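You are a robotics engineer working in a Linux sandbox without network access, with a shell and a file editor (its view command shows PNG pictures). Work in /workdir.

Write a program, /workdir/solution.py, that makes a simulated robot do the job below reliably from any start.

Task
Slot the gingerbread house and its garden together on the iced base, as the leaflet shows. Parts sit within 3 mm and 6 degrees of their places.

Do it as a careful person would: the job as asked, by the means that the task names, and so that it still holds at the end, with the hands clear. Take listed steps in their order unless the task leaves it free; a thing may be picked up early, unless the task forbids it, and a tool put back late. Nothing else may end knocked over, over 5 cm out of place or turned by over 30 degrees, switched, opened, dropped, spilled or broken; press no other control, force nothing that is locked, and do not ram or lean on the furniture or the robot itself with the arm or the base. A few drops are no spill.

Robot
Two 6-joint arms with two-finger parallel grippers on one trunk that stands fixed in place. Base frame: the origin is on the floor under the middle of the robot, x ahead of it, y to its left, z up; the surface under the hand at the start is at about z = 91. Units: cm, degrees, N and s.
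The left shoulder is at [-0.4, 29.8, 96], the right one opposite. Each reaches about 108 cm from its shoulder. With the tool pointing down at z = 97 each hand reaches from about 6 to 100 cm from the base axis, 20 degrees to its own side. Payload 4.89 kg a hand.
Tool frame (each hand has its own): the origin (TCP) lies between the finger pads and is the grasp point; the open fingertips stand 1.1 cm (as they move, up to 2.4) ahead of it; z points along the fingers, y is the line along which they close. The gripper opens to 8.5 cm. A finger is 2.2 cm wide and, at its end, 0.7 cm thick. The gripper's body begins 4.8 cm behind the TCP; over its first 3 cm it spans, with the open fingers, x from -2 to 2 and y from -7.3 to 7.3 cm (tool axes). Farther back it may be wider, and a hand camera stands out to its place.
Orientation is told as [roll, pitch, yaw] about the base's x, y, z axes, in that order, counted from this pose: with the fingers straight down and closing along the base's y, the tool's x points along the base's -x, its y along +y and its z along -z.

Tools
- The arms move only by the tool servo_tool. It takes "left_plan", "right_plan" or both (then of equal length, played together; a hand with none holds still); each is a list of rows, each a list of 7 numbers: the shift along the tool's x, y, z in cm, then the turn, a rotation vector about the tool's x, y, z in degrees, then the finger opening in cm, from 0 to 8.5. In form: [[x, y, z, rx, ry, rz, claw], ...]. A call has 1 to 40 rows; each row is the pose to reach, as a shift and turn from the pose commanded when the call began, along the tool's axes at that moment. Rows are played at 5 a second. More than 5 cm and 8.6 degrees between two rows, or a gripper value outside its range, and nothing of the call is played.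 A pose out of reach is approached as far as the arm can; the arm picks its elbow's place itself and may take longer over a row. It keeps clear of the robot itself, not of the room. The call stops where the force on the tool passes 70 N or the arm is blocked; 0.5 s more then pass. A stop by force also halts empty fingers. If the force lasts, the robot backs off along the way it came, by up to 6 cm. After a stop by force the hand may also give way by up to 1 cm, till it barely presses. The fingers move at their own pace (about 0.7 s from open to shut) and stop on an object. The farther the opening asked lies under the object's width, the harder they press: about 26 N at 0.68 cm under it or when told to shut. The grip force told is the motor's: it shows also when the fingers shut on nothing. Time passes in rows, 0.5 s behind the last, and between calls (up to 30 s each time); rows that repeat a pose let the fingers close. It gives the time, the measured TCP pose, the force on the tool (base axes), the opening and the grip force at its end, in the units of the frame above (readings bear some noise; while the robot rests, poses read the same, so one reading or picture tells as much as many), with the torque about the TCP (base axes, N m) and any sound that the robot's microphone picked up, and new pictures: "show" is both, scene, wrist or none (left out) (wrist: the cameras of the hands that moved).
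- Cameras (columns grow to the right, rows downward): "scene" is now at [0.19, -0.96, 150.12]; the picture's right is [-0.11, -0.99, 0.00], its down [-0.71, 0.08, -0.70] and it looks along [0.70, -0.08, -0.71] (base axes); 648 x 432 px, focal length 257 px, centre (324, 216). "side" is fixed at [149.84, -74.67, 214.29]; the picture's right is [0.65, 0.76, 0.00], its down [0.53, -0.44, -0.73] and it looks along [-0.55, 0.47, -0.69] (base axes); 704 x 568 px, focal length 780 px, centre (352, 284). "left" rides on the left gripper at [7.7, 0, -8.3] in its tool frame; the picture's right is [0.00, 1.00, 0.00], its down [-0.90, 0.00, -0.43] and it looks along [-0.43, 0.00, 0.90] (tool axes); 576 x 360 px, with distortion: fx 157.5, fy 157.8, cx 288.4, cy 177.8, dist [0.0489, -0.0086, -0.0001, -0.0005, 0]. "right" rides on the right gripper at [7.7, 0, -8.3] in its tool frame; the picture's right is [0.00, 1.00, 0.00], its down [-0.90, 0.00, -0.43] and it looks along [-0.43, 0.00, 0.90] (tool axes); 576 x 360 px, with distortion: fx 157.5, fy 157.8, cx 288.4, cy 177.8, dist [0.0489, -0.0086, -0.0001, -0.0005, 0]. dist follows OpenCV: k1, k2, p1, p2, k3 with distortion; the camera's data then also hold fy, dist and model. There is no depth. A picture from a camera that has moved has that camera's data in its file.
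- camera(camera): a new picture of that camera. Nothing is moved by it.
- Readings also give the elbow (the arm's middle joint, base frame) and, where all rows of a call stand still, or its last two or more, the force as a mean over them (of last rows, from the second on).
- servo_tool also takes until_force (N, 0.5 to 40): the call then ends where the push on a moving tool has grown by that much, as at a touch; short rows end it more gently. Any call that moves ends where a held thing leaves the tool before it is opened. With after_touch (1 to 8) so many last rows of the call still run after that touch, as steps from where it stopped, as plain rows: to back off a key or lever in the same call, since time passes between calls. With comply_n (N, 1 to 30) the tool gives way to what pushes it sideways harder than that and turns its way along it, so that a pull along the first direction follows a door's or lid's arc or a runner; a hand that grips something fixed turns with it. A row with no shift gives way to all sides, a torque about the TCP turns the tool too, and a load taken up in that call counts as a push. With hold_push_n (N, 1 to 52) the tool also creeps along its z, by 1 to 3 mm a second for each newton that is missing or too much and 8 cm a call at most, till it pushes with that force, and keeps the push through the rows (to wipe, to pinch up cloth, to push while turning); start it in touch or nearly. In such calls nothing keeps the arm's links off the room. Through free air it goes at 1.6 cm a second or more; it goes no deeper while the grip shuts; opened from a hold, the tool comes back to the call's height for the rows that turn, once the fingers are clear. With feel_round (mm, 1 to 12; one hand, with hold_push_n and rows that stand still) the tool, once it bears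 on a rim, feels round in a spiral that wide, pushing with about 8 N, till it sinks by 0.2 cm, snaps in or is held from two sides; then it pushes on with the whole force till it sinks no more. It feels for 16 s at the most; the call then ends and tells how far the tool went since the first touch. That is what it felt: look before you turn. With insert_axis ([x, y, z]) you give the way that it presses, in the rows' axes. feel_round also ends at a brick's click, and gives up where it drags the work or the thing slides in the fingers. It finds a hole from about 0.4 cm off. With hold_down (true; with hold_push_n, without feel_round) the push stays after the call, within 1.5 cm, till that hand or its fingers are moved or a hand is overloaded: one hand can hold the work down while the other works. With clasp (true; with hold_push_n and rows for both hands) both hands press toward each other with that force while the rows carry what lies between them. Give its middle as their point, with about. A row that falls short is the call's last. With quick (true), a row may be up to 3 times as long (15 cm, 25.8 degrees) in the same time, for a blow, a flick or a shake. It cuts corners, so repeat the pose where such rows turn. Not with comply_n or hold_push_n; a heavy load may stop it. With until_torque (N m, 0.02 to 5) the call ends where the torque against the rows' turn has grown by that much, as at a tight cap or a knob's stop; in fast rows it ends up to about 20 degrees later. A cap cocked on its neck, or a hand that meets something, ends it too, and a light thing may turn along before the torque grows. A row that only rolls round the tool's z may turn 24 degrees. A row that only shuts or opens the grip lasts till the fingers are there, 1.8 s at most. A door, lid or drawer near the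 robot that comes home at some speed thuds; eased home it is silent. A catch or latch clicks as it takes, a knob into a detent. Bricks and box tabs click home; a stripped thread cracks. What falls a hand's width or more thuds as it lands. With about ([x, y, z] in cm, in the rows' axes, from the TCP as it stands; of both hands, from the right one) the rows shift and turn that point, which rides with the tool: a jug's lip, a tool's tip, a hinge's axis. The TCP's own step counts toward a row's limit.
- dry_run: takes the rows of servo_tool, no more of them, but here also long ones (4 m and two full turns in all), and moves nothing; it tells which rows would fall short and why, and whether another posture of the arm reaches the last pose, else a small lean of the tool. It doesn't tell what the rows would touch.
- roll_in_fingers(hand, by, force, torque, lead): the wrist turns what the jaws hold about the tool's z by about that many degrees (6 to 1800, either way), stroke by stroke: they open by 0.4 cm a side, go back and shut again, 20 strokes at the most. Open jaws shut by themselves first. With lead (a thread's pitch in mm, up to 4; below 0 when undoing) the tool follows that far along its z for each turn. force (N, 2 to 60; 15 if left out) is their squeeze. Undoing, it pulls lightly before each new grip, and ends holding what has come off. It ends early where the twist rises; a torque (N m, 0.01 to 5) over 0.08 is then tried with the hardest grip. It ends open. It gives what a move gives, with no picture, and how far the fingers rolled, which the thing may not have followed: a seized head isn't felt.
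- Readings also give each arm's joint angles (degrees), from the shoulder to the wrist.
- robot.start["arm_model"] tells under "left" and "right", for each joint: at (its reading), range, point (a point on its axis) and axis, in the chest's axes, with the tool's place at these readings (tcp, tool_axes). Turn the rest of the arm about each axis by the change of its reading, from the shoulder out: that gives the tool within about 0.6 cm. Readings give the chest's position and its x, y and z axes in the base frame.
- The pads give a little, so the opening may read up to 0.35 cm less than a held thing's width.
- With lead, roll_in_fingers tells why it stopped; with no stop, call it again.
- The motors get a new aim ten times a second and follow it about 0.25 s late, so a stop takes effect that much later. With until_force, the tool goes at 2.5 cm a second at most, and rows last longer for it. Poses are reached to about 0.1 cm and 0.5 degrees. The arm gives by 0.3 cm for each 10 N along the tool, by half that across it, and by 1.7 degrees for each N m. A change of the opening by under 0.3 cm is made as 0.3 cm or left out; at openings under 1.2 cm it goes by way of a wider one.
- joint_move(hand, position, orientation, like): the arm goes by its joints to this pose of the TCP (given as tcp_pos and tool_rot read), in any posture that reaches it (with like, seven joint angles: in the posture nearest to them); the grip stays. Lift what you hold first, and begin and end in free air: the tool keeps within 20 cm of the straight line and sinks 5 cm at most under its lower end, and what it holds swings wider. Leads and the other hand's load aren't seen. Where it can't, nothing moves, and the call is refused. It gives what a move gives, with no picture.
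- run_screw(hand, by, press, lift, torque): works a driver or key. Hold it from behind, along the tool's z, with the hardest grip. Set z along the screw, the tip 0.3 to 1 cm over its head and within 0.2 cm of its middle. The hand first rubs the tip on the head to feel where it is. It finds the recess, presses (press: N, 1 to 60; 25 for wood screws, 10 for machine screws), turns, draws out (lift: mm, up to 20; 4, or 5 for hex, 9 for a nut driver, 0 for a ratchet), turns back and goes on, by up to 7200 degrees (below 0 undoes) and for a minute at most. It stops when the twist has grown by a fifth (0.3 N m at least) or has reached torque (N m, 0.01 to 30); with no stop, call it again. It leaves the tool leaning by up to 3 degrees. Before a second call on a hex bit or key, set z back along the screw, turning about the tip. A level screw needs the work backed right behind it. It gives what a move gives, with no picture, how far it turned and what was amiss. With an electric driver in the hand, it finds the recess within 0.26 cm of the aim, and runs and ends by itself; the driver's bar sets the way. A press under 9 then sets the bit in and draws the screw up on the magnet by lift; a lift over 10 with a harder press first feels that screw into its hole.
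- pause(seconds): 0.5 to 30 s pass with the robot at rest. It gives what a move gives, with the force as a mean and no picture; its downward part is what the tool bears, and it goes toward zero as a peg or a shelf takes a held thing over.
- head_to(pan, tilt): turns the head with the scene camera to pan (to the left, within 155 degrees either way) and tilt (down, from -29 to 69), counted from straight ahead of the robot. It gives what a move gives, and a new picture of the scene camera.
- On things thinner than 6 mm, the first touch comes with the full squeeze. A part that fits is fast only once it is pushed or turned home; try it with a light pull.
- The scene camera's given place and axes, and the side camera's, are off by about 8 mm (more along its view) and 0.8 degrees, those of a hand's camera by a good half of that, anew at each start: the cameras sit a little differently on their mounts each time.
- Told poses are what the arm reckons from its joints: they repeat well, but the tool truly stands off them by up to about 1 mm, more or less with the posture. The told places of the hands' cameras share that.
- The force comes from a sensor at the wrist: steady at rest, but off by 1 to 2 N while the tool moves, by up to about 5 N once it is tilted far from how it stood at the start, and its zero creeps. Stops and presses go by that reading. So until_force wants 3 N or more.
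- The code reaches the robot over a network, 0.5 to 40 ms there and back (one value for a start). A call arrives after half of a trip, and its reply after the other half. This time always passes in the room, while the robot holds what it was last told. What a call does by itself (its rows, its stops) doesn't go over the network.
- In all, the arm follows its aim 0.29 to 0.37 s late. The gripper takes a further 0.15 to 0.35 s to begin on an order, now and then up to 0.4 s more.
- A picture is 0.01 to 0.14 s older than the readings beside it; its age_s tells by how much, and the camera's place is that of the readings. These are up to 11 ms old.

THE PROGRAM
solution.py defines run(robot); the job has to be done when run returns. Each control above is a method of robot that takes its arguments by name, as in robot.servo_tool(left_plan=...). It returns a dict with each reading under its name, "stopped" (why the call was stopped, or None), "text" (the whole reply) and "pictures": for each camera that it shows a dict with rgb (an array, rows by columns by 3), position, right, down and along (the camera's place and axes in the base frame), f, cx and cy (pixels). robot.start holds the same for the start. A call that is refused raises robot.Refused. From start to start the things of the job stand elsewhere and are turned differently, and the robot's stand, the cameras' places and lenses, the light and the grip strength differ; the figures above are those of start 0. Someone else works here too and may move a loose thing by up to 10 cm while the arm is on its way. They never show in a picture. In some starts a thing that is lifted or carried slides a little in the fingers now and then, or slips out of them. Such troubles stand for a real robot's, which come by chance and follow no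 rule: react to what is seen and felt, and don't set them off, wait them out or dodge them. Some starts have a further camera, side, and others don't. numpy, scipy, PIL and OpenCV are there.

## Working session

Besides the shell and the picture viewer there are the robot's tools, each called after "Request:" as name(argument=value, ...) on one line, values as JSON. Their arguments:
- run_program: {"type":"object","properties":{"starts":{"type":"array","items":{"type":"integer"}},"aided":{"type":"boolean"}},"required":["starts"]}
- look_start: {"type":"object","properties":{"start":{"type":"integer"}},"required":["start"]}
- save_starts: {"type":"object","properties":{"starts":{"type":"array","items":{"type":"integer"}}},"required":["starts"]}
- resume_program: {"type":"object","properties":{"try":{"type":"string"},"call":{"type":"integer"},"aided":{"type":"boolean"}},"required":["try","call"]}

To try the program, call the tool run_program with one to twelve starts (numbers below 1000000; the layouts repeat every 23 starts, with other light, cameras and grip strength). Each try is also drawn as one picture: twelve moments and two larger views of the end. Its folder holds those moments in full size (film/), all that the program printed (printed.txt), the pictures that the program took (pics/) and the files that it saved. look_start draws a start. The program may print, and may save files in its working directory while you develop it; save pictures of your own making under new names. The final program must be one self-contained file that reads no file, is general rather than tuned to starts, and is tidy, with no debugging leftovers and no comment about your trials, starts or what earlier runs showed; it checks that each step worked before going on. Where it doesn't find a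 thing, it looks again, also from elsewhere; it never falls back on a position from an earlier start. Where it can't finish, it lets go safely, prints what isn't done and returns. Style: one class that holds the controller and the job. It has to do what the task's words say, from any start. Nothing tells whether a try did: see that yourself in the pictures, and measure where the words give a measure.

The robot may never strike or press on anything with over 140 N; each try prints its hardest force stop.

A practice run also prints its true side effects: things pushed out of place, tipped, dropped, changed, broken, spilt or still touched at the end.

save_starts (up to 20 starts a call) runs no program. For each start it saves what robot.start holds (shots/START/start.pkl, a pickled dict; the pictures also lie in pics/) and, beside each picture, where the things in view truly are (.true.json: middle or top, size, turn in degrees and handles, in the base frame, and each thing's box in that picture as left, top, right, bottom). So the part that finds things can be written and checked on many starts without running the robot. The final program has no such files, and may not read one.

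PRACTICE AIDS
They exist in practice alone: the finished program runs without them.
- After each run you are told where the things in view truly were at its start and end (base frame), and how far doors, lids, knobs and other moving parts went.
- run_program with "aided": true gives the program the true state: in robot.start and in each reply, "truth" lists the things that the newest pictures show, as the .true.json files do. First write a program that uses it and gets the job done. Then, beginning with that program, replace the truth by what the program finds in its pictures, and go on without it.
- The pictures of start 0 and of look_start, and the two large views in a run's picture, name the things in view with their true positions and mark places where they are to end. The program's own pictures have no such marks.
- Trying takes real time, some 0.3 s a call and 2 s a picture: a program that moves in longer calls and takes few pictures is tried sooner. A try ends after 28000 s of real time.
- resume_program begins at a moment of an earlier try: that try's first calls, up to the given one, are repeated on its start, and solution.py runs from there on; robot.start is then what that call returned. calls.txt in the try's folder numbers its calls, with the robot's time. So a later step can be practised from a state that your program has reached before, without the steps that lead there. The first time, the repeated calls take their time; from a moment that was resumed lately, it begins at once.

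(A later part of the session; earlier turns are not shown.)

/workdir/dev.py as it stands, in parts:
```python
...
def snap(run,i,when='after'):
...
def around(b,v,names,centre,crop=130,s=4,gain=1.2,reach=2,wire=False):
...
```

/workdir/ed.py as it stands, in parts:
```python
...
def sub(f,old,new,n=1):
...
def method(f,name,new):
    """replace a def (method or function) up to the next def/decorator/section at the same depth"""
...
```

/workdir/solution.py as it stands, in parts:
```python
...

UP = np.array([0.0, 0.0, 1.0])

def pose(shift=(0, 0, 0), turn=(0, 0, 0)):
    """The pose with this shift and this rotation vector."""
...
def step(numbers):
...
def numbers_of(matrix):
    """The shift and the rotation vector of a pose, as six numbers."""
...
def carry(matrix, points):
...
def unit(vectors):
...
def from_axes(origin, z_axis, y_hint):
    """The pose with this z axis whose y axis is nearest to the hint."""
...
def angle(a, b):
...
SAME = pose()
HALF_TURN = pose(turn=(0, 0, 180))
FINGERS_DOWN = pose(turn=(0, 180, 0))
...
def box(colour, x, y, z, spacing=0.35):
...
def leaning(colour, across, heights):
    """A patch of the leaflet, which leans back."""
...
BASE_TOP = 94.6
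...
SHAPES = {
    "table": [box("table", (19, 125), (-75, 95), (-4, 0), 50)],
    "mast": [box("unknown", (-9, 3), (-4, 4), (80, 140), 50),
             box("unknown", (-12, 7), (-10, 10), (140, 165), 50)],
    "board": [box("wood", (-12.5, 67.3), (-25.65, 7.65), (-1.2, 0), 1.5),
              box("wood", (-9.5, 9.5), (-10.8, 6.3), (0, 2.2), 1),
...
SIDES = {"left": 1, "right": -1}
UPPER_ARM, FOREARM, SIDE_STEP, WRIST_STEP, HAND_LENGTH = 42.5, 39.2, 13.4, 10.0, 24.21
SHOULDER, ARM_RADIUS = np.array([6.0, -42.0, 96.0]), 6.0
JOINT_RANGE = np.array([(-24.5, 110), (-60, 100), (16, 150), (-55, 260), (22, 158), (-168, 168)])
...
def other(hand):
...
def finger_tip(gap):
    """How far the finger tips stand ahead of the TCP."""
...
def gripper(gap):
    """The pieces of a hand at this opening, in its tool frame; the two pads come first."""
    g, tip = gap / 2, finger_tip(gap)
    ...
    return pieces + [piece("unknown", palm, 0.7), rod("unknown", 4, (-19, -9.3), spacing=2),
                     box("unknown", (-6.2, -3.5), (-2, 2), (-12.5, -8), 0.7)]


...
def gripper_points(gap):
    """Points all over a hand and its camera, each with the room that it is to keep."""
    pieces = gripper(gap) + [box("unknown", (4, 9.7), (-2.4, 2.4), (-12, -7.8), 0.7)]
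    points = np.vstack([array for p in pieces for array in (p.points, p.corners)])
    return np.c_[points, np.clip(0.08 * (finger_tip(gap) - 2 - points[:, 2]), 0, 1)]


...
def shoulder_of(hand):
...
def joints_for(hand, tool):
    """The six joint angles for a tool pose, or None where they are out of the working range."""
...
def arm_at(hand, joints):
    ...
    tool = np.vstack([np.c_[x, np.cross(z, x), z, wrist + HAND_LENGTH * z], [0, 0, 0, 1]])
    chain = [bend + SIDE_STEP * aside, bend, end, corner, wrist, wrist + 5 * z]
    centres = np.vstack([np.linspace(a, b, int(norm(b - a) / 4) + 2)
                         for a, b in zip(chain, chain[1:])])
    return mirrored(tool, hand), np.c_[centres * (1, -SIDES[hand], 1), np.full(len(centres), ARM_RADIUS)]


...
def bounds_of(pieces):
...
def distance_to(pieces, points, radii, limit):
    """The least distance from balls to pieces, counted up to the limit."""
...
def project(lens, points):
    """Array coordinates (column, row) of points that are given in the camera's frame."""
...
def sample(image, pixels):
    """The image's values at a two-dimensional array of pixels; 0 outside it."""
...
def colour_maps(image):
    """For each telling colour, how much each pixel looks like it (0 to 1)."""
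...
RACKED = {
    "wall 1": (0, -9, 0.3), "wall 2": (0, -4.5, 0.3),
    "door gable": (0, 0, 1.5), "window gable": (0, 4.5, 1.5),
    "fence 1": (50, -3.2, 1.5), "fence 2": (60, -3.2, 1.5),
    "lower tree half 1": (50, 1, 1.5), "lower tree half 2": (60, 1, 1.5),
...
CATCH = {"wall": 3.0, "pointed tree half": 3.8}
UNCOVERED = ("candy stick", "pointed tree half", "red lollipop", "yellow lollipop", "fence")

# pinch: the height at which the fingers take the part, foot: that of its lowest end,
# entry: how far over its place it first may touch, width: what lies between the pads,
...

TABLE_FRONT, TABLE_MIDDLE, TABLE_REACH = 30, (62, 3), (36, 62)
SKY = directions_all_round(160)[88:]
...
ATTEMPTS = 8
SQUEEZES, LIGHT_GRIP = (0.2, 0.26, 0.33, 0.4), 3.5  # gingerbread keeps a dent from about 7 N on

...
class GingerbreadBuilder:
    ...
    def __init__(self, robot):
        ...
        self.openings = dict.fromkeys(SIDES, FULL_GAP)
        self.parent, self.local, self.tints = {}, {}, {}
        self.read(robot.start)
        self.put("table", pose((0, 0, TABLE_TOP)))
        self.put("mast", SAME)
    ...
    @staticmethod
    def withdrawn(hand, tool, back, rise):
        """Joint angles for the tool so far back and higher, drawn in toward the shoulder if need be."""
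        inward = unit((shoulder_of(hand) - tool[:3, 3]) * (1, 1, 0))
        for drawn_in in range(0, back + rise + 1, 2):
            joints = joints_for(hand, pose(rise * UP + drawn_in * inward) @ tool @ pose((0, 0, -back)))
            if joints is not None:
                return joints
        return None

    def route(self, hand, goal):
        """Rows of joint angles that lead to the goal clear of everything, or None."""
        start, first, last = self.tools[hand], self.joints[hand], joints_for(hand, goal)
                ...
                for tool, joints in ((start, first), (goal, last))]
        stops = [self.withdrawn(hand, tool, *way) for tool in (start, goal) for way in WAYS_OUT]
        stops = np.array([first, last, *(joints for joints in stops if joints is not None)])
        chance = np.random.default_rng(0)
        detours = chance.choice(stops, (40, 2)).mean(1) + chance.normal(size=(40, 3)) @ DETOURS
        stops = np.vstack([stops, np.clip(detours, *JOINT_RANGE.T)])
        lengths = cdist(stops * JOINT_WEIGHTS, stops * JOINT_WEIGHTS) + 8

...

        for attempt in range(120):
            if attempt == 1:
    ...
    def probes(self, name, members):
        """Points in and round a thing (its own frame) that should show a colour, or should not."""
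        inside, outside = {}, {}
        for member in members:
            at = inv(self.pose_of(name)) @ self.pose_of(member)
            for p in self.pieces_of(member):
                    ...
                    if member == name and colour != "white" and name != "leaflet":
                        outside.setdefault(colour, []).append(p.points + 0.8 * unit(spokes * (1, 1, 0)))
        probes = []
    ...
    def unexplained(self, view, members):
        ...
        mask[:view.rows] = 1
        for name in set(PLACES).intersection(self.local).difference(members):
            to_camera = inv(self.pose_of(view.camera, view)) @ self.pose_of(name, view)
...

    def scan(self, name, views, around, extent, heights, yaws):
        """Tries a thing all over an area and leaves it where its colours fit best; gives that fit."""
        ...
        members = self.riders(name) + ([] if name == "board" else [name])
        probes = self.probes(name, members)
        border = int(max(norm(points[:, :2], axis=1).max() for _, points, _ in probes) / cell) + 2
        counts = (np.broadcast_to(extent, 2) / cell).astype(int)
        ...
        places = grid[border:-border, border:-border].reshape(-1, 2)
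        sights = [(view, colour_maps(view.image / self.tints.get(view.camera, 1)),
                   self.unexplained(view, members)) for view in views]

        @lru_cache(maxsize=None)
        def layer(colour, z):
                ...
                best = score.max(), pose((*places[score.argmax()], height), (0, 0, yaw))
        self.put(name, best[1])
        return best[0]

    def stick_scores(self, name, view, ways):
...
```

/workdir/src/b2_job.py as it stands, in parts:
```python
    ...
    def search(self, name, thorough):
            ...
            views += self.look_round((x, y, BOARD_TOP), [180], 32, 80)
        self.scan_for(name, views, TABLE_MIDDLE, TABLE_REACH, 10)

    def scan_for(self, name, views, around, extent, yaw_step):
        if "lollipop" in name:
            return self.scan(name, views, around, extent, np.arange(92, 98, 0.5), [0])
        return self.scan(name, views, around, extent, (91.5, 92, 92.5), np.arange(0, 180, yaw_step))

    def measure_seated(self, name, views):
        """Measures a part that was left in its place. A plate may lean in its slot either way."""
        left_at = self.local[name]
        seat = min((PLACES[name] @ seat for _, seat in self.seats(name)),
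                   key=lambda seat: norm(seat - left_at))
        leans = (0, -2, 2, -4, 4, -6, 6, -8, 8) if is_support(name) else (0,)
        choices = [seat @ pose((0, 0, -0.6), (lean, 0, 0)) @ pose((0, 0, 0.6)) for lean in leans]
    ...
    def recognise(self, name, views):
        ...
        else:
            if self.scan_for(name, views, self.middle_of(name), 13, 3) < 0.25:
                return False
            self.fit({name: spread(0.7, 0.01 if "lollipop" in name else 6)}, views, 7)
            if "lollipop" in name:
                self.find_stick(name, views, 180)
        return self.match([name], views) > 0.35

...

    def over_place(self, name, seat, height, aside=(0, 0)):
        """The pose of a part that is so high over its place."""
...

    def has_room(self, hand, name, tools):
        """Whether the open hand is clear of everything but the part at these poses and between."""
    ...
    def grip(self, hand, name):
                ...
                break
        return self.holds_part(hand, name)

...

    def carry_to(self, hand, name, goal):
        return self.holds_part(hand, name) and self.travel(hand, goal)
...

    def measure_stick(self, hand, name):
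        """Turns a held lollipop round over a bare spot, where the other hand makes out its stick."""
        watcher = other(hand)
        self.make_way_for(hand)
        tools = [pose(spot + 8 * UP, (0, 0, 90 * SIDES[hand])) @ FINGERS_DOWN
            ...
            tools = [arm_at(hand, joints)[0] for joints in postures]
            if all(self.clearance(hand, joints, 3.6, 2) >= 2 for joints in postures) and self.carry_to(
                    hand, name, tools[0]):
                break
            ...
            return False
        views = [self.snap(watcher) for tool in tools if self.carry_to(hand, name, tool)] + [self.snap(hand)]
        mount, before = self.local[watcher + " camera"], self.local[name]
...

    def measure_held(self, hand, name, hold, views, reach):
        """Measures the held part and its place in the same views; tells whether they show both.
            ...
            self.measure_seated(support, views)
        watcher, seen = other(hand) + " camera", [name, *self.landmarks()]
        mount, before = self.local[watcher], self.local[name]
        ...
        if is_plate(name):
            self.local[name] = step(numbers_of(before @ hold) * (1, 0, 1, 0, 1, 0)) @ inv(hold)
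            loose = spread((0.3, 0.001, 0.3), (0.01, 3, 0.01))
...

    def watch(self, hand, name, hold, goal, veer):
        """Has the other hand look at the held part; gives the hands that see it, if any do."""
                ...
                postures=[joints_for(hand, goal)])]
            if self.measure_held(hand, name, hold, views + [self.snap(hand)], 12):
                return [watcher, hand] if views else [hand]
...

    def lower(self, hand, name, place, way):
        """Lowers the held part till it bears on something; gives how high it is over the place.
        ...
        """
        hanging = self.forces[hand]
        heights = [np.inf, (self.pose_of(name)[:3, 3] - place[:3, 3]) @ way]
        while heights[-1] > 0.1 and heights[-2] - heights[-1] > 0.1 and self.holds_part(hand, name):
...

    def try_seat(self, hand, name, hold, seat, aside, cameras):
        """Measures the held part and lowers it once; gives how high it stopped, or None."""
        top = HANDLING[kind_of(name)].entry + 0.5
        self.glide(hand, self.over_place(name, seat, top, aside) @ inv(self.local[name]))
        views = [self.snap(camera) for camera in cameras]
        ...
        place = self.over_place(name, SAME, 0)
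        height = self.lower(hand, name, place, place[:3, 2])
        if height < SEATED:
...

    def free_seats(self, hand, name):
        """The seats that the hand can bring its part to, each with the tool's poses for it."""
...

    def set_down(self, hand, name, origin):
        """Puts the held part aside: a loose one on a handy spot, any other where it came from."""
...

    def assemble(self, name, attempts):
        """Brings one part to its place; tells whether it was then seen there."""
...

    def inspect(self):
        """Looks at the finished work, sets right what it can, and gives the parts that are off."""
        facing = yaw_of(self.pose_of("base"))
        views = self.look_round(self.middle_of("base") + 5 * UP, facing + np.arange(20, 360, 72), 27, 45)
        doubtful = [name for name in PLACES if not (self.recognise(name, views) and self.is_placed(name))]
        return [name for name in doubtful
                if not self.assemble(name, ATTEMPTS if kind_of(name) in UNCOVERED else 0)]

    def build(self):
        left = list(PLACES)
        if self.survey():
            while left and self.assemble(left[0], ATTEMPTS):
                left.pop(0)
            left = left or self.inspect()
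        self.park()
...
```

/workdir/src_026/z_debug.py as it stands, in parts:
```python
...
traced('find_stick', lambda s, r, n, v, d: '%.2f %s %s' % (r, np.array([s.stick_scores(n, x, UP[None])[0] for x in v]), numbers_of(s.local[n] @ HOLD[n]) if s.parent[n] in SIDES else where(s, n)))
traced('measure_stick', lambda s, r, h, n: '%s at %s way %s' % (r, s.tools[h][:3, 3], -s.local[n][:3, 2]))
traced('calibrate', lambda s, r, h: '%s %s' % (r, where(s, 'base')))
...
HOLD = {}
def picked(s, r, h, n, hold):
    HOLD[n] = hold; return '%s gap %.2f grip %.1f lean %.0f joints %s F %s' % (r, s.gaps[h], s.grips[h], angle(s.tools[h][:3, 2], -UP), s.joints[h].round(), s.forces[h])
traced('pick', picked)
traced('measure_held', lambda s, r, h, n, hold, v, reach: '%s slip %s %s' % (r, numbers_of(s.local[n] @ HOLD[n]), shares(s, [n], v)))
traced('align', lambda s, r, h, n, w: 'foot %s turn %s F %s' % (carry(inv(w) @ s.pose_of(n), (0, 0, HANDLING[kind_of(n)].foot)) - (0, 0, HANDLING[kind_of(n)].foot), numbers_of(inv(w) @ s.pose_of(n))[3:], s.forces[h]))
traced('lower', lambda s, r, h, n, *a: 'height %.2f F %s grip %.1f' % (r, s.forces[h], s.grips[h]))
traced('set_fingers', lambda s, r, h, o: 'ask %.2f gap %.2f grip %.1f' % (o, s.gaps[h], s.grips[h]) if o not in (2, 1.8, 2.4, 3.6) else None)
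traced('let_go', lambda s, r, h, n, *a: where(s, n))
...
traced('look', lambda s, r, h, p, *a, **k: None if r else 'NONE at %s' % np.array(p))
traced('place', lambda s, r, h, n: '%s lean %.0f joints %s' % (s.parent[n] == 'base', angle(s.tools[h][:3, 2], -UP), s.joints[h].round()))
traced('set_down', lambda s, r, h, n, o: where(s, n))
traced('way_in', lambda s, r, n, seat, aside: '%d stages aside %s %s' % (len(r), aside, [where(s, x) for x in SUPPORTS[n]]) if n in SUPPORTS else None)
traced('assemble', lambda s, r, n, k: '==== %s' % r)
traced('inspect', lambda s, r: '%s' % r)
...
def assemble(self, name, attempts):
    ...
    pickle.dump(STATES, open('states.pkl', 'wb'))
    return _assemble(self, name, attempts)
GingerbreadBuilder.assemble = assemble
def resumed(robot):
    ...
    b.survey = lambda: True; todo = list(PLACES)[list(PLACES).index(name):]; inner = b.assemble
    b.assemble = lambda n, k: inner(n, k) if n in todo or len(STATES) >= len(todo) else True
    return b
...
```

View /workdir/pics/a.png

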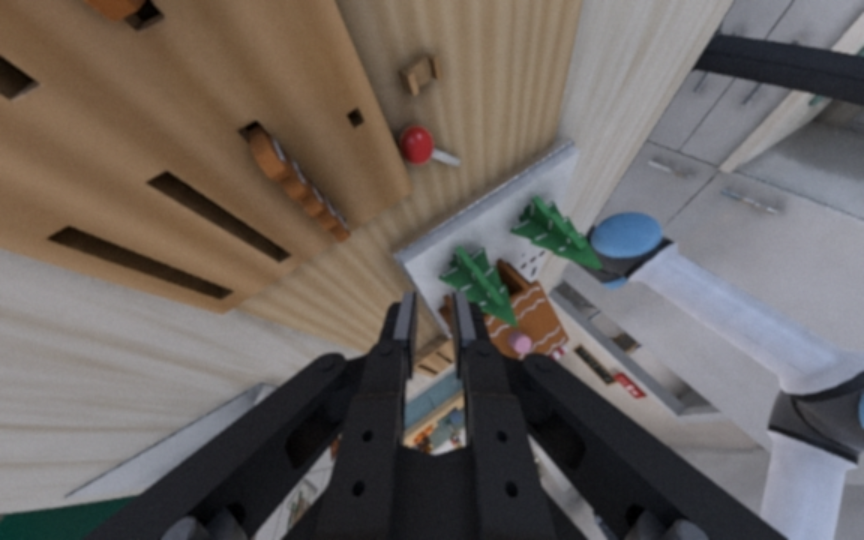

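```bash
cd /workdir && cp -r src src_029
cat > e3.py <<'E'
from ed import *
# ---- model
sub('a_model','''                     box("unknown", (-6.2, -3.5), (-2, 2), (-12.5, -8), 0.7)]''','''                     box("unknown", (-6.2, -3.5), (-2, 2), (-12.5, -8), 0.7),
                     box("unknown", (4, 9.7), (-2.4, 2.4), (-12, -7.8), 0.7)]''')
sub('a_model','''    pieces = gripper(gap) + [box("unknown", (4, 9.7), (-2.4, 2.4), (-12, -7.8), 0.7)]
    points = np.vstack([array for p in pieces for array in (p.points, p.corners)])''','''    points = np.vstack([array for p in gripper(gap) for array in (p.points, p.corners)])''')
sub('a_model','''    """The pieces of a hand at this opening, in its tool frame; the two pads come first."""''','''    """The pieces of a hand and its camera at this opening, in its tool frame."""''')
sub('a_model','''"""Points all over a hand and its camera, each''','''"""Points all over a hand, each''')
sub('a_model','''    chain = [bend + SIDE_STEP * aside, bend, end, corner, wrist, wrist + 5 * z]
    centres = np.vstack([np.linspace(a, b, int(norm(b - a) / 4) + 2)
                         for a, b in zip(chain, chain[1:])])''','''    spine = [SHOULDER + SIDE_STEP * aside + 10 * upper, bend + SIDE_STEP * aside,
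             bend, end, corner, wrist, wrist + 5 * z]
    centres = np.vstack([np.linspace(a, b, int(norm(b - a) / 4) + 2)
                         for a, b in zip(spine, spine[1:])])''')
sub('a_model','UP = np.array([0.0, 0.0, 1.0])','X, Y, UP = np.eye(3)')
# ---- constants
sub('b_job','''UNCOVERED = ("candy stick", "pointed tree half", "red lollipop", "yellow lollipop", "fence")
''','''UNCOVERED = ("candy stick", "pointed tree half", "red lollipop", "yellow lollipop", "fence")
ON_RIDGE = ("roof", "candy stick")  # nothing but friction keeps these from moving along it
''')
sub('b_job','''TABLE_FRONT, TABLE_MIDDLE''','''# Other ways to take a part, for when it lies so that the usual one is barred. Each gives where the
# finger tips end, the way that they point, the line along which they close, the width and the opening.
BY_SLOT = [((6.75, 0.15, 4.25), Y, X, 2.55, 2.8)]
BY_TIER = [((0, 0.2, 3.9), Y, X, 5.2, 6.6)]
BY_STICK = [(0.3 * way - 2.7 * UP, way, np.cross(way, UP), 0.54, 2)
            for way in (pose(turn=(0, 0, turn))[:3, 0] for turn in range(0, 91, 10))]
MAKESHIFTS = {
    "window gable": BY_SLOT, "door gable": BY_SLOT,
    "wall": [((2.9, 0.2, 3), Y, UP, 6, 7.2)], "fence": [((0, 0.2, 1.4), Y, X, 6, 7.2)],
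    "roof": [((-3.3, 0, 0), X, UP, 0.8, 2), ((0, -4.9, 0), Y, UP, 0.8, 2)], "candy stick": [],
    "lower tree half": BY_TIER, "pointed tree half": BY_TIER,
    "red lollipop": BY_STICK, "yellow lollipop": BY_STICK}

# hold: the tool's pose in the part's frame.
Grasp = namedtuple("Grasp", "hand hold width opening makeshift")

TABLE_FRONT, TABLE_MIDDLE''')
sub('b_job','(0.2, 0.26, 0.33, 0.4), 3.5','(0.2, 0.26, 0.33, 0.4, 0.5), 3.5')
sub('b_job','''        self.parent, self.local, self.tints = {}, {}, {}
''','''        self.parent, self.local, self.tints = {}, {}, {}
        self.finishing = False
''')
# ---- routes
method('b_job','withdrawn','''
    def withdrawn(hand, tool, back, rise):
        """Joint angles for the tool so far back and higher; if need be drawn in, or else leaning."""
        inward = unit((shoulder_of(hand) - tool[:3, 3]) * (1, 1, 0))
        tool = pose(rise * UP) @ tool @ pose((0, 0, -back))
        axis = np.cross(UP, inward) @ tool[:3, :3]
        for tools in ((pose(way * inward) @ tool for way in range(0, back + rise + 1, 2)),
                      (tool @ pose(turn=lean * axis) for lean in range(0, 31, 5))):
            postures = (joints_for(hand, tool) for tool in tools)
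            yield from islice((joints for joints in postures if joints is not None), 1)
''')
sub('b_job','''        stops = [self.withdrawn(hand, tool, *way) for tool in (start, goal) for way in WAYS_OUT]
        stops = np.array([first, last, *(joints for joints in stops if joints is not None)])
''','''        stops = [joints for tool in (start, goal) for way in WAYS_OUT
                 for joints in self.withdrawn(hand, tool, *way)]
        stops = np.array([first, last, *np.unique(stops, axis=0)])
''')
sub('b_job','''        detours = chance.choice(stops, (40, 2)).mean(1) + chance.normal(size=(40, 3)) @ DETOURS
        stops = np.vstack([stops, np.clip(detours, *JOINT_RANGE.T)])
''','''        detours = [chance.choice(stops, (40, 2)).mean(1) + chance.normal(size=(40, 3)) @ DETOURS,
                   chance.choice(stops, 30) + chance.normal(size=(30, 3)) @ DETOURS / 3]
        stops = np.vstack([stops, np.clip(np.vstack(detours), *JOINT_RANGE.T)])
''')
sub('b_job','for attempt in range(120):','for attempt in range(250):')
# ---- finding
sub('b_job','''                        outside.setdefault(colour, []).append(p.points + 0.8 * unit(spokes * (1, 1, 0)))''',
'''                        around = p.points + 0.8 * unit(spokes * (1 - flat))
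                        outside.setdefault(colour, []).extend(
                            point for point in around[:, None]
                            if len(self.pieces_of(name)) < 3
                            or distance_to(self.pieces_of(name), point, np.zeros(1), 1) > 0.3)''')
sub('b_job','''        inside, outside = {}, {}
        for member in members:''','''        inside, outside = {}, {}
        flat = Y if name in PLACES and is_plate(name) else UP
        for member in members:''')
sub('b_job','''        for name in set(PLACES).intersection(self.local).difference(members):''','''        for name in {*PLACES, "leaflet"}.intersection(self.local).difference(members):''')
sub('b_job','''    def scan(self, name, views, around, extent, heights, yaws):''','''    def sights(self, views, members):
        return [(view, colour_maps(view.image / self.tints.get(view.camera, 1)),
                 self.unexplained(view, members)) for view in views]

    def scan(self, name, views, around, extent, heights, yaws, attitude=SAME):''')
sub('b_job','''        probes = self.probes(name, members)
        border''','''        probes = [(colour, carry(attitude, points), weight)
                  for colour, points, weight in self.probes(name, members)]
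        border''')
sub('b_job','''        sights = [(view, colour_maps(view.image / self.tints.get(view.camera, 1)),
                   self.unexplained(view, members)) for view in views]

        @lru''','''        sights = self.sights(views, members)

        @lru''')
sub('b_job','''        self.put(name, best[1])
        return best[0]
''','''        self.put(name, best[1] @ attitude)
        return best[0]

    def tumble(self, name, views):
        """Tries a part in all attitudes about where it is, and leaves it in the one that fits best."""
        chance, centre = np.random.default_rng(0), np.mean(bounds_of(self.pieces_of(name)), axis=0)
        probes, sights = self.probes(name, [name]), self.sights(views, [name])

        def scores(turns, middles):
            total = np.zeros(len(turns))
            for (colour, points, weight), (view, maps, mask) in product(probes, sights):
                points = middles[:, None] + (points - centre) @ turns.transpose(0, 2, 1)
                seen = carry(inv(self.pose_of(view.camera, view)), points)
                shown = np.where(mask > 0, maps[colour], 0.3).astype(np.float32)
                total += weight * sample(shown, project(view.lens, seen)).sum(1)
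            return total

        turns = Rotation.random(1500, random_state=0).as_matrix()
        middles = self.middle_of(name) + chance.normal(size=(1500, 3)) + (0, 0, 1)
        for round_, scale in enumerate(np.geomspace(1.5, 0.1, 16)):
            keep = np.argsort(-scores(turns, middles))[:max(400 >> round_, 40)]
            turns, middles = turns[keep], middles[keep]
            count = 1600 // len(keep)
            moves = chance.normal(size=(len(keep), count, 6)) * scale * (np.arange(count) > 0)[:, None]
            turns = (Rotation.from_rotvec(0.15 * moves[..., 3:].reshape(-1, 3)).as_matrix()
                     @ np.repeat(turns, count, 0))
            middles = (middles[:, None] + moves[..., :3]).reshape(-1, 3)
            best = scores(turns, middles).reshape(-1, count).argmax(1) + count * np.arange(len(keep))
            turns, middles = turns[best], middles[best]
        found = [(-self.match([name], views), self.pose_of(name))]
        for k in np.argsort(-scores(turns, middles))[:8]:
            self.put(name, from_axes(middles[k], turns[k][:, 2], turns[k][:, 1]) @ pose(-centre))
            self.fit({name: spread(0.7, 6)}, views, 7)
            found.append((-self.match([name], views), self.pose_of(name)))
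        self.put(name, cheapest_first(found)[0][1])
''')
method('b2_job','scan_for','''
    def scan_for(self, name, views, around, extent, yaw_step):
        """Scans for a part that lies on the table, the board, a rack or the base."""
        if "lollipop" in name:
            return self.scan(name, views, around, extent, np.arange(92, 98, 0.5), [0])
        heights, yaws = (91.5, 92, 92.5, 95), np.arange(0, 180, yaw_step)
        if not is_plate(name):
            return self.scan(name, views, around, extent, heights, yaws)
        lying = pose(turn=(90, 0, 0)) @ pose(-np.mean(bounds_of(SHAPES[kind_of(name)]), axis=0))
        return self.scan(name, views, around, extent, heights, 2 * yaws, lying)
''')
sub('b2_job','''            if self.scan_for(name, views, self.middle_of(name), 13, 3) < 0.25:
                return False
            self.fit({name: spread(0.7, 0.01 if "lollipop" in name else 6)}, views, 7)
            if "lollipop" in name:
                self.find_stick(name, views, 180)
''','''            if self.scan_for(name, views, self.middle_of(name), 13, 3) < (0.1 if is_plate(name) else 0.25):
                return False
            self.fit({name: spread(0.7, 0.01 if "lollipop" in name else 6)}, views, 7)
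            if "lollipop" in name:
                self.find_stick(name, views, 180)
            elif "candy" not in name and self.match([name], views) < (0.9 if is_plate(name) else 0.5):
                self.tumble(name, views)
''')
# ---- choosing
method('b2_job','over_place','''
    def makeshift_holds(self, name):
        """Ways to hold a part that serve only to hand it over, each with its width and opening."""
        for (tips, pointing, closing, width, opening), x, y, flip in product(
                MAKESHIFTS[kind_of(name)], (1, -1), (1, -1), (1, -1)):
            mirror = np.array([x, y, 1])
            at_tips = from_axes(mirror * tips, mirror * pointing, flip * mirror * closing)
            yield at_tips @ pose((0, 0, -finger_tip(width))), width, opening

    def aim_for(self, name):
        """A part's place; a little uphill of it for one that has time to creep along the ridge."""
        creeps = kind_of(name) in ON_RIDGE and not self.finishing
        return pose(creeps * np.clip(2.4 * self.pose_of("base")[2, 1], -0.17, 0.17) * Y) @ PLACES[name]

    def drift(self, name):
        """How far a part that sits well on the house is off along the ridge, if that matters."""
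        x, y, z = (inv(self.pose_of("base")) @ self.pose_of(name) - self.aim_for(name))[:3, 3]
        return y if kind_of(name) in ON_RIDGE and np.hypot(x, z) < 0.25 and 0.19 < abs(y) < 1.5 else 0

    def over_place(self, name, seat, height, aside=(0, 0)):
        """The pose of a part that is so high over its place."""
        return self.pose_of("base") @ self.aim_for(name) @ pose((*aside, height)) @ seat
''')
method('b2_job','has_room','''
    def has_room(self, grasp, name, tools):
        """Whether the open hand is clear of everything but the part at these poses and between."""
        between = [tools[0] @ step(share * numbers_of(inv(tools[0]) @ tool))
                   for tool in tools[1:] for share in (0.3, 0.6, 1)]
        for tool in [tools[0], *between]:
            joints = joints_for(grasp.hand, tool)
            if joints is None or self.clearance(grasp.hand, joints, grasp.opening, 0.1, [name]) < 0.1:
                return False
        return True
''')
method('b2_job','grasps','''
    def grasps(self, name, hands, tried):
        """The grasps with which the part can be taken, each with its cost, the best first."""
        how, choices = HANDLING[kind_of(name)], []
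        holds = [(cost, (hold, how.width, how.opening, False)) for cost, hold in self.holds(name)]
        if self.parent[name] is None:
            holds += [(20, (*hold, True)) for hold in self.makeshift_holds(name)]
        for hand, (cost, hold) in product(hands, holds):
            grasp = Grasp(hand, *hold)
            tools = self.pick_poses(self.pose_of(name), grasp.hold)
            cost += self.effort(hand, tools) + 1.5 * tried.count(hand)
            if np.isfinite(cost) and self.has_room(grasp, name, tools[:1]):
                choices.append((cost, grasp))
        return cheapest_first(choices)
''')
method('b2_job','choose','''
    def choose(self, name, hands, tried=()):
        """Grasps to take the part with: first those that also bring it to its place."""
        grasps = self.grasps(name, hands, tried)
        direct = [(cost + more, grasp, seat) for cost, grasp in grasps if not grasp.makeshift
                  for more, seat in self.seats_for(grasp.hand, name, grasp.hold)]
        direct = (grasp for _, grasp, seat in cheapest_first(direct)
                  if self.has_room(grasp, name, self.place_poses(name, grasp.hold, seat)))
        others = [grasp for _, grasp in grasps if self.parent[name] is None]
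        for grasp in chain(islice(direct, 40), others):
            if self.has_room(grasp, name, self.pick_poses(self.pose_of(name), grasp.hold)):
                yield grasp
''')
# ---- handling
method('b2_job','grip','''
    def grip(self, grasp):
        """Closes the fingers on a part, no harder than it takes; tells whether they hold it."""
        for squeeze in SQUEEZES:
            self.set_fingers(grasp.hand, grasp.opening)
            self.set_fingers(grasp.hand, max(grasp.width - squeeze, 0))
            if self.grips[grasp.hand] > LIGHT_GRIP:
                break
        return self.is_holding(grasp)
''')
method('b2_job','holds_part','''
    def is_holding(self, grasp):
        return (self.grips[grasp.hand] > 1
                and abs(self.gaps[grasp.hand] - grasp.width) < 0.27 + 0.04 * grasp.width)
''')
method('b2_job','carry_to','''
    def carry_to(self, grasp, goal):
        return self.is_holding(grasp) and self.travel(grasp.hand, goal)
''')
method('b2_job','let_go','''
    def draw_back(self, grasp):
        self.set_fingers(grasp.hand, grasp.opening)
        self.shift(grasp.hand, -APPROACH * self.tools[grasp.hand][:3, 2])

    def let_go(self, grasp, name, parent=None):
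        """Opens the fingers and draws them back. A part that has slipped out lies somewhere below."""
        if self.is_holding(grasp):
            self.put(name, self.pose_of(name), parent)
        else:
            self.put(name, pose((BASE_TOP - self.middle_of(name)[2]) * UP) @ self.pose_of(name))
        self.draw_back(grasp)

    def reach_for(self, name, grasps):
        """Makes a hand stand ready for the first of the grasps that it gets to, and gives that."""
        for grasp in islice(grasps, 20):
            self.set_fingers(grasp.hand, grasp.opening)
            if self.travel(grasp.hand, self.pick_poses(self.pose_of(name), grasp.hold)[1]):
                return grasp
        return None
''')
method('b2_job','pick','''
    def take(self, grasp, name):
        """Grips the part with the hand that stands ready at it; tells whether it holds it."""
        hand = grasp.hand
        view, before = self.snap(hand), self.local[name]
        self.fit({name: spread(0.05, 0.2)}, [view], 2)
        if self.match([name], [view]) < 0.25:
            self.local[name] = before
            return False
        ready = self.tools[hand]
        if not self.glide(hand, self.pose_of(name) @ grasp.hold, 0.15, TOUCH):
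            self.glide(hand, ready)
            return False
        if not self.grip(grasp):
            self.draw_back(grasp)
            return False
        self.put(name, self.tools[hand] @ inv(grasp.hold), hand)
        return True

    def hand_over(self, grasp, name):
        """Holds a part out for the other hand to take in the usual way; gives the grasp that has it."""
        giver, taker = grasp.hand, other(grasp.hand)
        how, choices = HANDLING[kind_of(name)], []
        self.make_way_for(giver)
        usual = pose((0, 0, how.pinch)) @ FINGERS_DOWN
        for spot, yaw, lean, twist in product(list(self.bare_spots(giver, 7))[::5], range(0, 360, 30),
                                              (-45, -25, 25, 45), (0, 180)):
            taking = pose(spot + 17 * UP, (0, 0, yaw)) @ pose(turn=(lean, 0, 0)) @ FINGERS_DOWN
            giving = taking @ inv(usual) @ pose(turn=(0, 0, twist)) @ inv(self.local[name])
            cost = sum(self.effort(hand, [tool, tool @ pose((0, 0, -APPROACH))])
                       for hand, tool in ((giver, giving), (taker, taking)))
            if np.isfinite(cost):
                choices.append((cost, giving, joints_for(taker, taking)))
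        if any(self.clearance(giver, joints_for(giver, giving), grasp.opening, 0.1, other_joints=joints) >= 0.1
               and self.carry_to(grasp, giving) for _, giving, joints in cheapest_first(choices)[:300]):
            for turn in (0, 30, 60):
                self.set_fingers(taker, how.opening)
                views = [view for azimuth in (0, 120, 240) for view in self.look(
                    taker, self.middle_of(name), [slanted(azimuth + turn, 45, 22)], clear_to=6)]
                self.fit({name: spread(0.4, 0.01 if "lollipop" in name else 6)}, views + [self.snap(giver)], 12)
                taken = self.is_holding(grasp) and self.reach_for(name, self.choose(name, [taker]))
                if taken and self.take(taken, name):
                    self.draw_back(grasp)
                    return taken
        return grasp

    def slide_home(self, grasp, name):
        """Moves a gripped part along the ridge without lifting it."""
        self.shift(grasp.hand, -self.drift(name) * self.pose_of("base")[:3, 1], 0.05)
        self.let_go(grasp, name, "base")
''')
s=open('src/b2_job.py').read()
for a,b in [('def measure_stick(self, hand, name):','def measure_stick(self, grasp, name):'),
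 ('''stick."""
        watcher = other(hand)
        self.make_way_for(hand)''','''stick."""
        hand, watcher = grasp.hand, other(grasp.hand)
        self.make_way_for(hand)'''),
 ('''            if all(self.clearance(hand, joints, 3.6, 2) >= 2 for joints in postures) and self.carry_to(
                    hand, name, tools[0]):''','''            if (all(self.clearance(hand, joints, grasp.opening, 2) >= 2 for joints in postures)
                    and self.carry_to(grasp, tools[0])):'''),
 ('if self.carry_to(hand, name, tool)] +','if self.carry_to(grasp, tool)] +'),
 ('def measure_held(self, hand, name, hold, views, reach):','def measure_held(self, grasp, name, views, reach):'),
 ('watcher, seen = other(hand) + " camera", [name,','watcher, seen = other(grasp.hand) + " camera", [name,'),
 ('''            self.local[name] = step(numbers_of(before @ hold) * (1, 0, 1, 0, 1, 0)) @ inv(hold)''','''            slid = numbers_of(before @ grasp.hold) * (1, 0, 1, 0, 1, 0)
            self.local[name] = step(slid) @ inv(grasp.hold)'''),
 ('def watch(self, hand, name, hold, goal, veer):','def watch(self, grasp, name, goal, veer):'),
 ('''        watcher = other(hand)
        foot = carry''','''        hand, watcher = grasp.hand, other(grasp.hand)
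        foot = carry'''),
 ('self.measure_held(hand, name, hold, views','self.measure_held(grasp, name, views'),
 ('def lower(self, hand, name, place, way):','def lower(self, grasp, name, place, way):'),
 ('        hanging = self.forces[hand]\n','        hand, hanging = grasp.hand, self.forces[grasp.hand]\n'),
 ('self.holds_part(hand, name)','self.is_holding(grasp)'),
 ('def try_seat(self, hand, name, hold, seat, aside, cameras):','def try_seat(self, grasp, name, seat, aside, cameras):'),
 ('        top = HANDLING[kind_of(name)].entry + 0.5\n        self.glide','        hand, top = grasp.hand, HANDLING[kind_of(name)].entry + 0.5\n        self.glide'),
 ('self.lower(hand, name,','self.lower(grasp, name,')]:
    assert a in s,a
    s=s.replace(a,b)
open('src/b2_job.py','w').write(s)
method('b2_job','free_seats','''
    def free_seats(self, grasp, name):
        """The seats that the hand can bring its part to, each with the tool's poses for it."""
        hold = inv(self.local[name])
        for _, seat in self.seats_for(grasp.hand, name, hold):
            tools = self.place_poses(name, hold, seat)
            if self.has_room(grasp, name, tools):
                yield seat, tools
''')
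method('b2_job','place','''
    def place(self, grasp, name):
        """Brings the held part into its place, and lets go only if it went in."""
        for asides, veer in zip(tries(name), (0, 15, -15)):
            self.make_way_for(grasp.hand)
            if "lollipop" in name and any(self.free_seats(grasp, name)):
                self.measure_stick(grasp, name)
                self.make_way_for(grasp.hand)
            for seat, tools in self.free_seats(grasp, name):
                if self.carry_to(grasp, tools[2]):
                    break
            else:
                return
            cameras = self.watch(grasp, name, tools[0], veer)
            for aside in asides if cameras else ():
                height = self.try_seat(grasp, name, seat, aside, cameras)
                if height is None:
                    break
                if height < SEATED:
                    self.let_go(grasp, name, "base")
                    return
''')
method('b2_job','set_down','''
    def set_down(self, grasp, name, origin):
        """Puts the held part aside: in its rack, on a handy spot, or else where it came from."""
        hand, height = grasp.hand, LIFT
        places = []
        if self.is_holding(grasp) and not grasp.makeshift:
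            self.make_way_for(hand)
            if name in RACKED:
                slots = [self.pose_of("board") @ pose(RACKED[name]) @ twin for twin in (SAME, HALF_TURN)]
                places = [(slot, "board") for slot in sorted(slots, key=lambda slot: norm(slot - origin))]
            else:
                places = [(place, None) for place in self.handy_places(hand, name)[:60]]
        for place, parent in places + [(origin, None)]:
            tools = self.pick_poses(place, inv(self.local[name]))
            if self.has_room(grasp, name, tools) and self.carry_to(grasp, tools[2]):
                break
        for aside in np.vstack(TRIES) * (0.15, 0.07):
            if height < 0.5 or not self.is_holding(grasp):
                break
            self.shift(hand, (LIFT - height) * UP, 0.15)
            self.align(hand, name, pose(LIFT * UP) @ place @ pose((*aside, 0)))
            height = self.lower(grasp, name, place, UP)
        self.let_go(grasp, name, parent if height < 0.5 else None)
''')
method('b2_job','assemble','''
    def move(self, grasp, name):
        """Lifts a gripped part and brings it to its place, or else sets it down again."""
        origin = self.pose_of(name)
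        self.shift(grasp.hand, LIFT * UP, 0.15)
        if grasp.makeshift:
            grasp = self.hand_over(grasp, name)
        if not grasp.makeshift:
            self.place(grasp, name)
        if self.parent[name] in SIDES:
            self.set_down(grasp, name, origin)

    def assemble(self, name):
        """Brings one part to its place; tells whether it was then seen there."""
        tried = []
        for attempt in range(ATTEMPTS + 1):
            if not self.locate(name):
                return False
            if self.is_placed(name):
                self.put(name, self.pose_of(name), "base")
                if not self.drift(name) or attempt > ATTEMPTS / 2:
                    return True
            covered = self.finishing and kind_of(name) not in UNCOVERED
            if attempt == ATTEMPTS or covered and not self.drift(name):
                return False
            self.park()
            grasp = self.reach_for(name, self.choose(name, SIDES, tried))
            if grasp:
                if self.take(grasp, name):
                    (self.slide_home if covered or self.drift(name) else self.move)(grasp, name)
                tried.append(grasp.hand)
''')
method('b2_job','inspect','''
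    def inspect(self):
        """Looks at the finished work, sets right what it can, and gives the parts that are off."""
        self.finishing = True
        for _ in range(3):
            facing = yaw_of(self.pose_of("base"))
            views = self.look_round(self.middle_of("base") + 5 * UP, facing + np.arange(20, 360, 72), 27, 45)
            doubtful = [name for name in PLACES if name not in self.local or not (
                self.recognise(name, views) and self.is_placed(name) and not self.drift(name))]
            off = [name for name in doubtful if not self.assemble(name)]
            if off == doubtful:
                break
        return off
''')
sub('b2_job','self.assemble(left[0], ATTEMPTS)','self.assemble(left[0])')
# ---- debug
s=open('src/z_debug.py').read()
s=s.replace("lambda s, r, h, n: '%s at %s way %s' % (r, s.tools[h][:3, 3]","lambda s, r, g, n: '%s at %s way %s' % (r, s.tools[g.hand][:3, 3]")
s=s.replace("def picked(s, r, h, n, hold):\n    HOLD[n] = hold; return '%s gap","def picked(s, r, g, n):\n    h = g.hand; HOLD[n] = g.hold; return h + ' MAKESHIFT' * g.makeshift + ' %s gap").replace("traced('pick', picked)","traced('take', picked)\ntraced('hand_over', lambda s, r, g, n: '%s -> %s' % (g.hand, r.hand))\ntraced('slide_home', lambda s, r, g, n: where(s, n))\ntraced('tumble', lambda s, r, n, v: '%.2f %s' % (s.match([n], v), where(s, n)))\ntraced('reach_for', lambda s, r, n, g: None if r else 'NO GRASP')")
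s=s.replace("lambda s, r, h, n, hold, v, reach:","lambda s, r, g, n, v, reach:")
s=s.replace("traced('lower', lambda s, r, h, n, *a: 'height %.2f F %s grip %.1f' % (r, s.forces[h], s.grips[h]))","traced('lower', lambda s, r, g, n, *a: 'height %.2f F %s grip %.1f' % (r, s.forces[g.hand], s.grips[g.hand]))")
s=s.replace("traced('place', lambda s, r, h, n: '%s lean %.0f joints %s' % (s.parent[n] == 'base', angle(s.tools[h][:3, 2], -UP), s.joints[h].round()))","traced('place', lambda s, r, g, n: '%s lean %.0f joints %s' % (s.parent[n] == 'base', angle(s.tools[g.hand][:3, 2], -UP), s.joints[g.hand].round()))")
s=s.replace("lambda s, r, n, k: '====","lambda s, r, n: '====").replace("def assemble(self, name, attempts):","def assemble(self, name):").replace("_assemble(self, name, attempts)","_assemble(self, name)").replace("lambda n, k: inner(n, k) if","lambda n: inner(n) if")
s=s.replace("if o not in (2, 1.8, 2.4, 3.6)","if o not in (2, 1.8, 2.4, 3.6, 2.8, 6.6, 7.2)")
open('src/z_debug.py','w').write(s)
E
python3 e3.py && ./mk && grep -n "holds_part\|\.pick(" solution.py; cat > t29.py <<'E'
from dev import *
import json
from PIL import Image
# offline: find the dropped parts of run 028 in the pictures taken after each drop
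for run in ('028_start8','028_start12'):
    d=pickle.load(open(f'runs/{run}/snaps.pkl','rb')); print(run,[ (i,s['what'],s['args']) for i,s in enumerate(d['snaps'])][-3:])
E
python3 t29.py
```

```text
028_start8 [(28, 'recognise', ['lower tree half 2']), (29, 'recognise', ['pointed tree half 2']), (30, 'recognise', ['fence 2'])]
028_start12 [(25, 'recognise', ['lower tree half 2']), (26, 'recognise', ['pointed tree half 2']), (27, 'recognise', ['fence 2'])]
```

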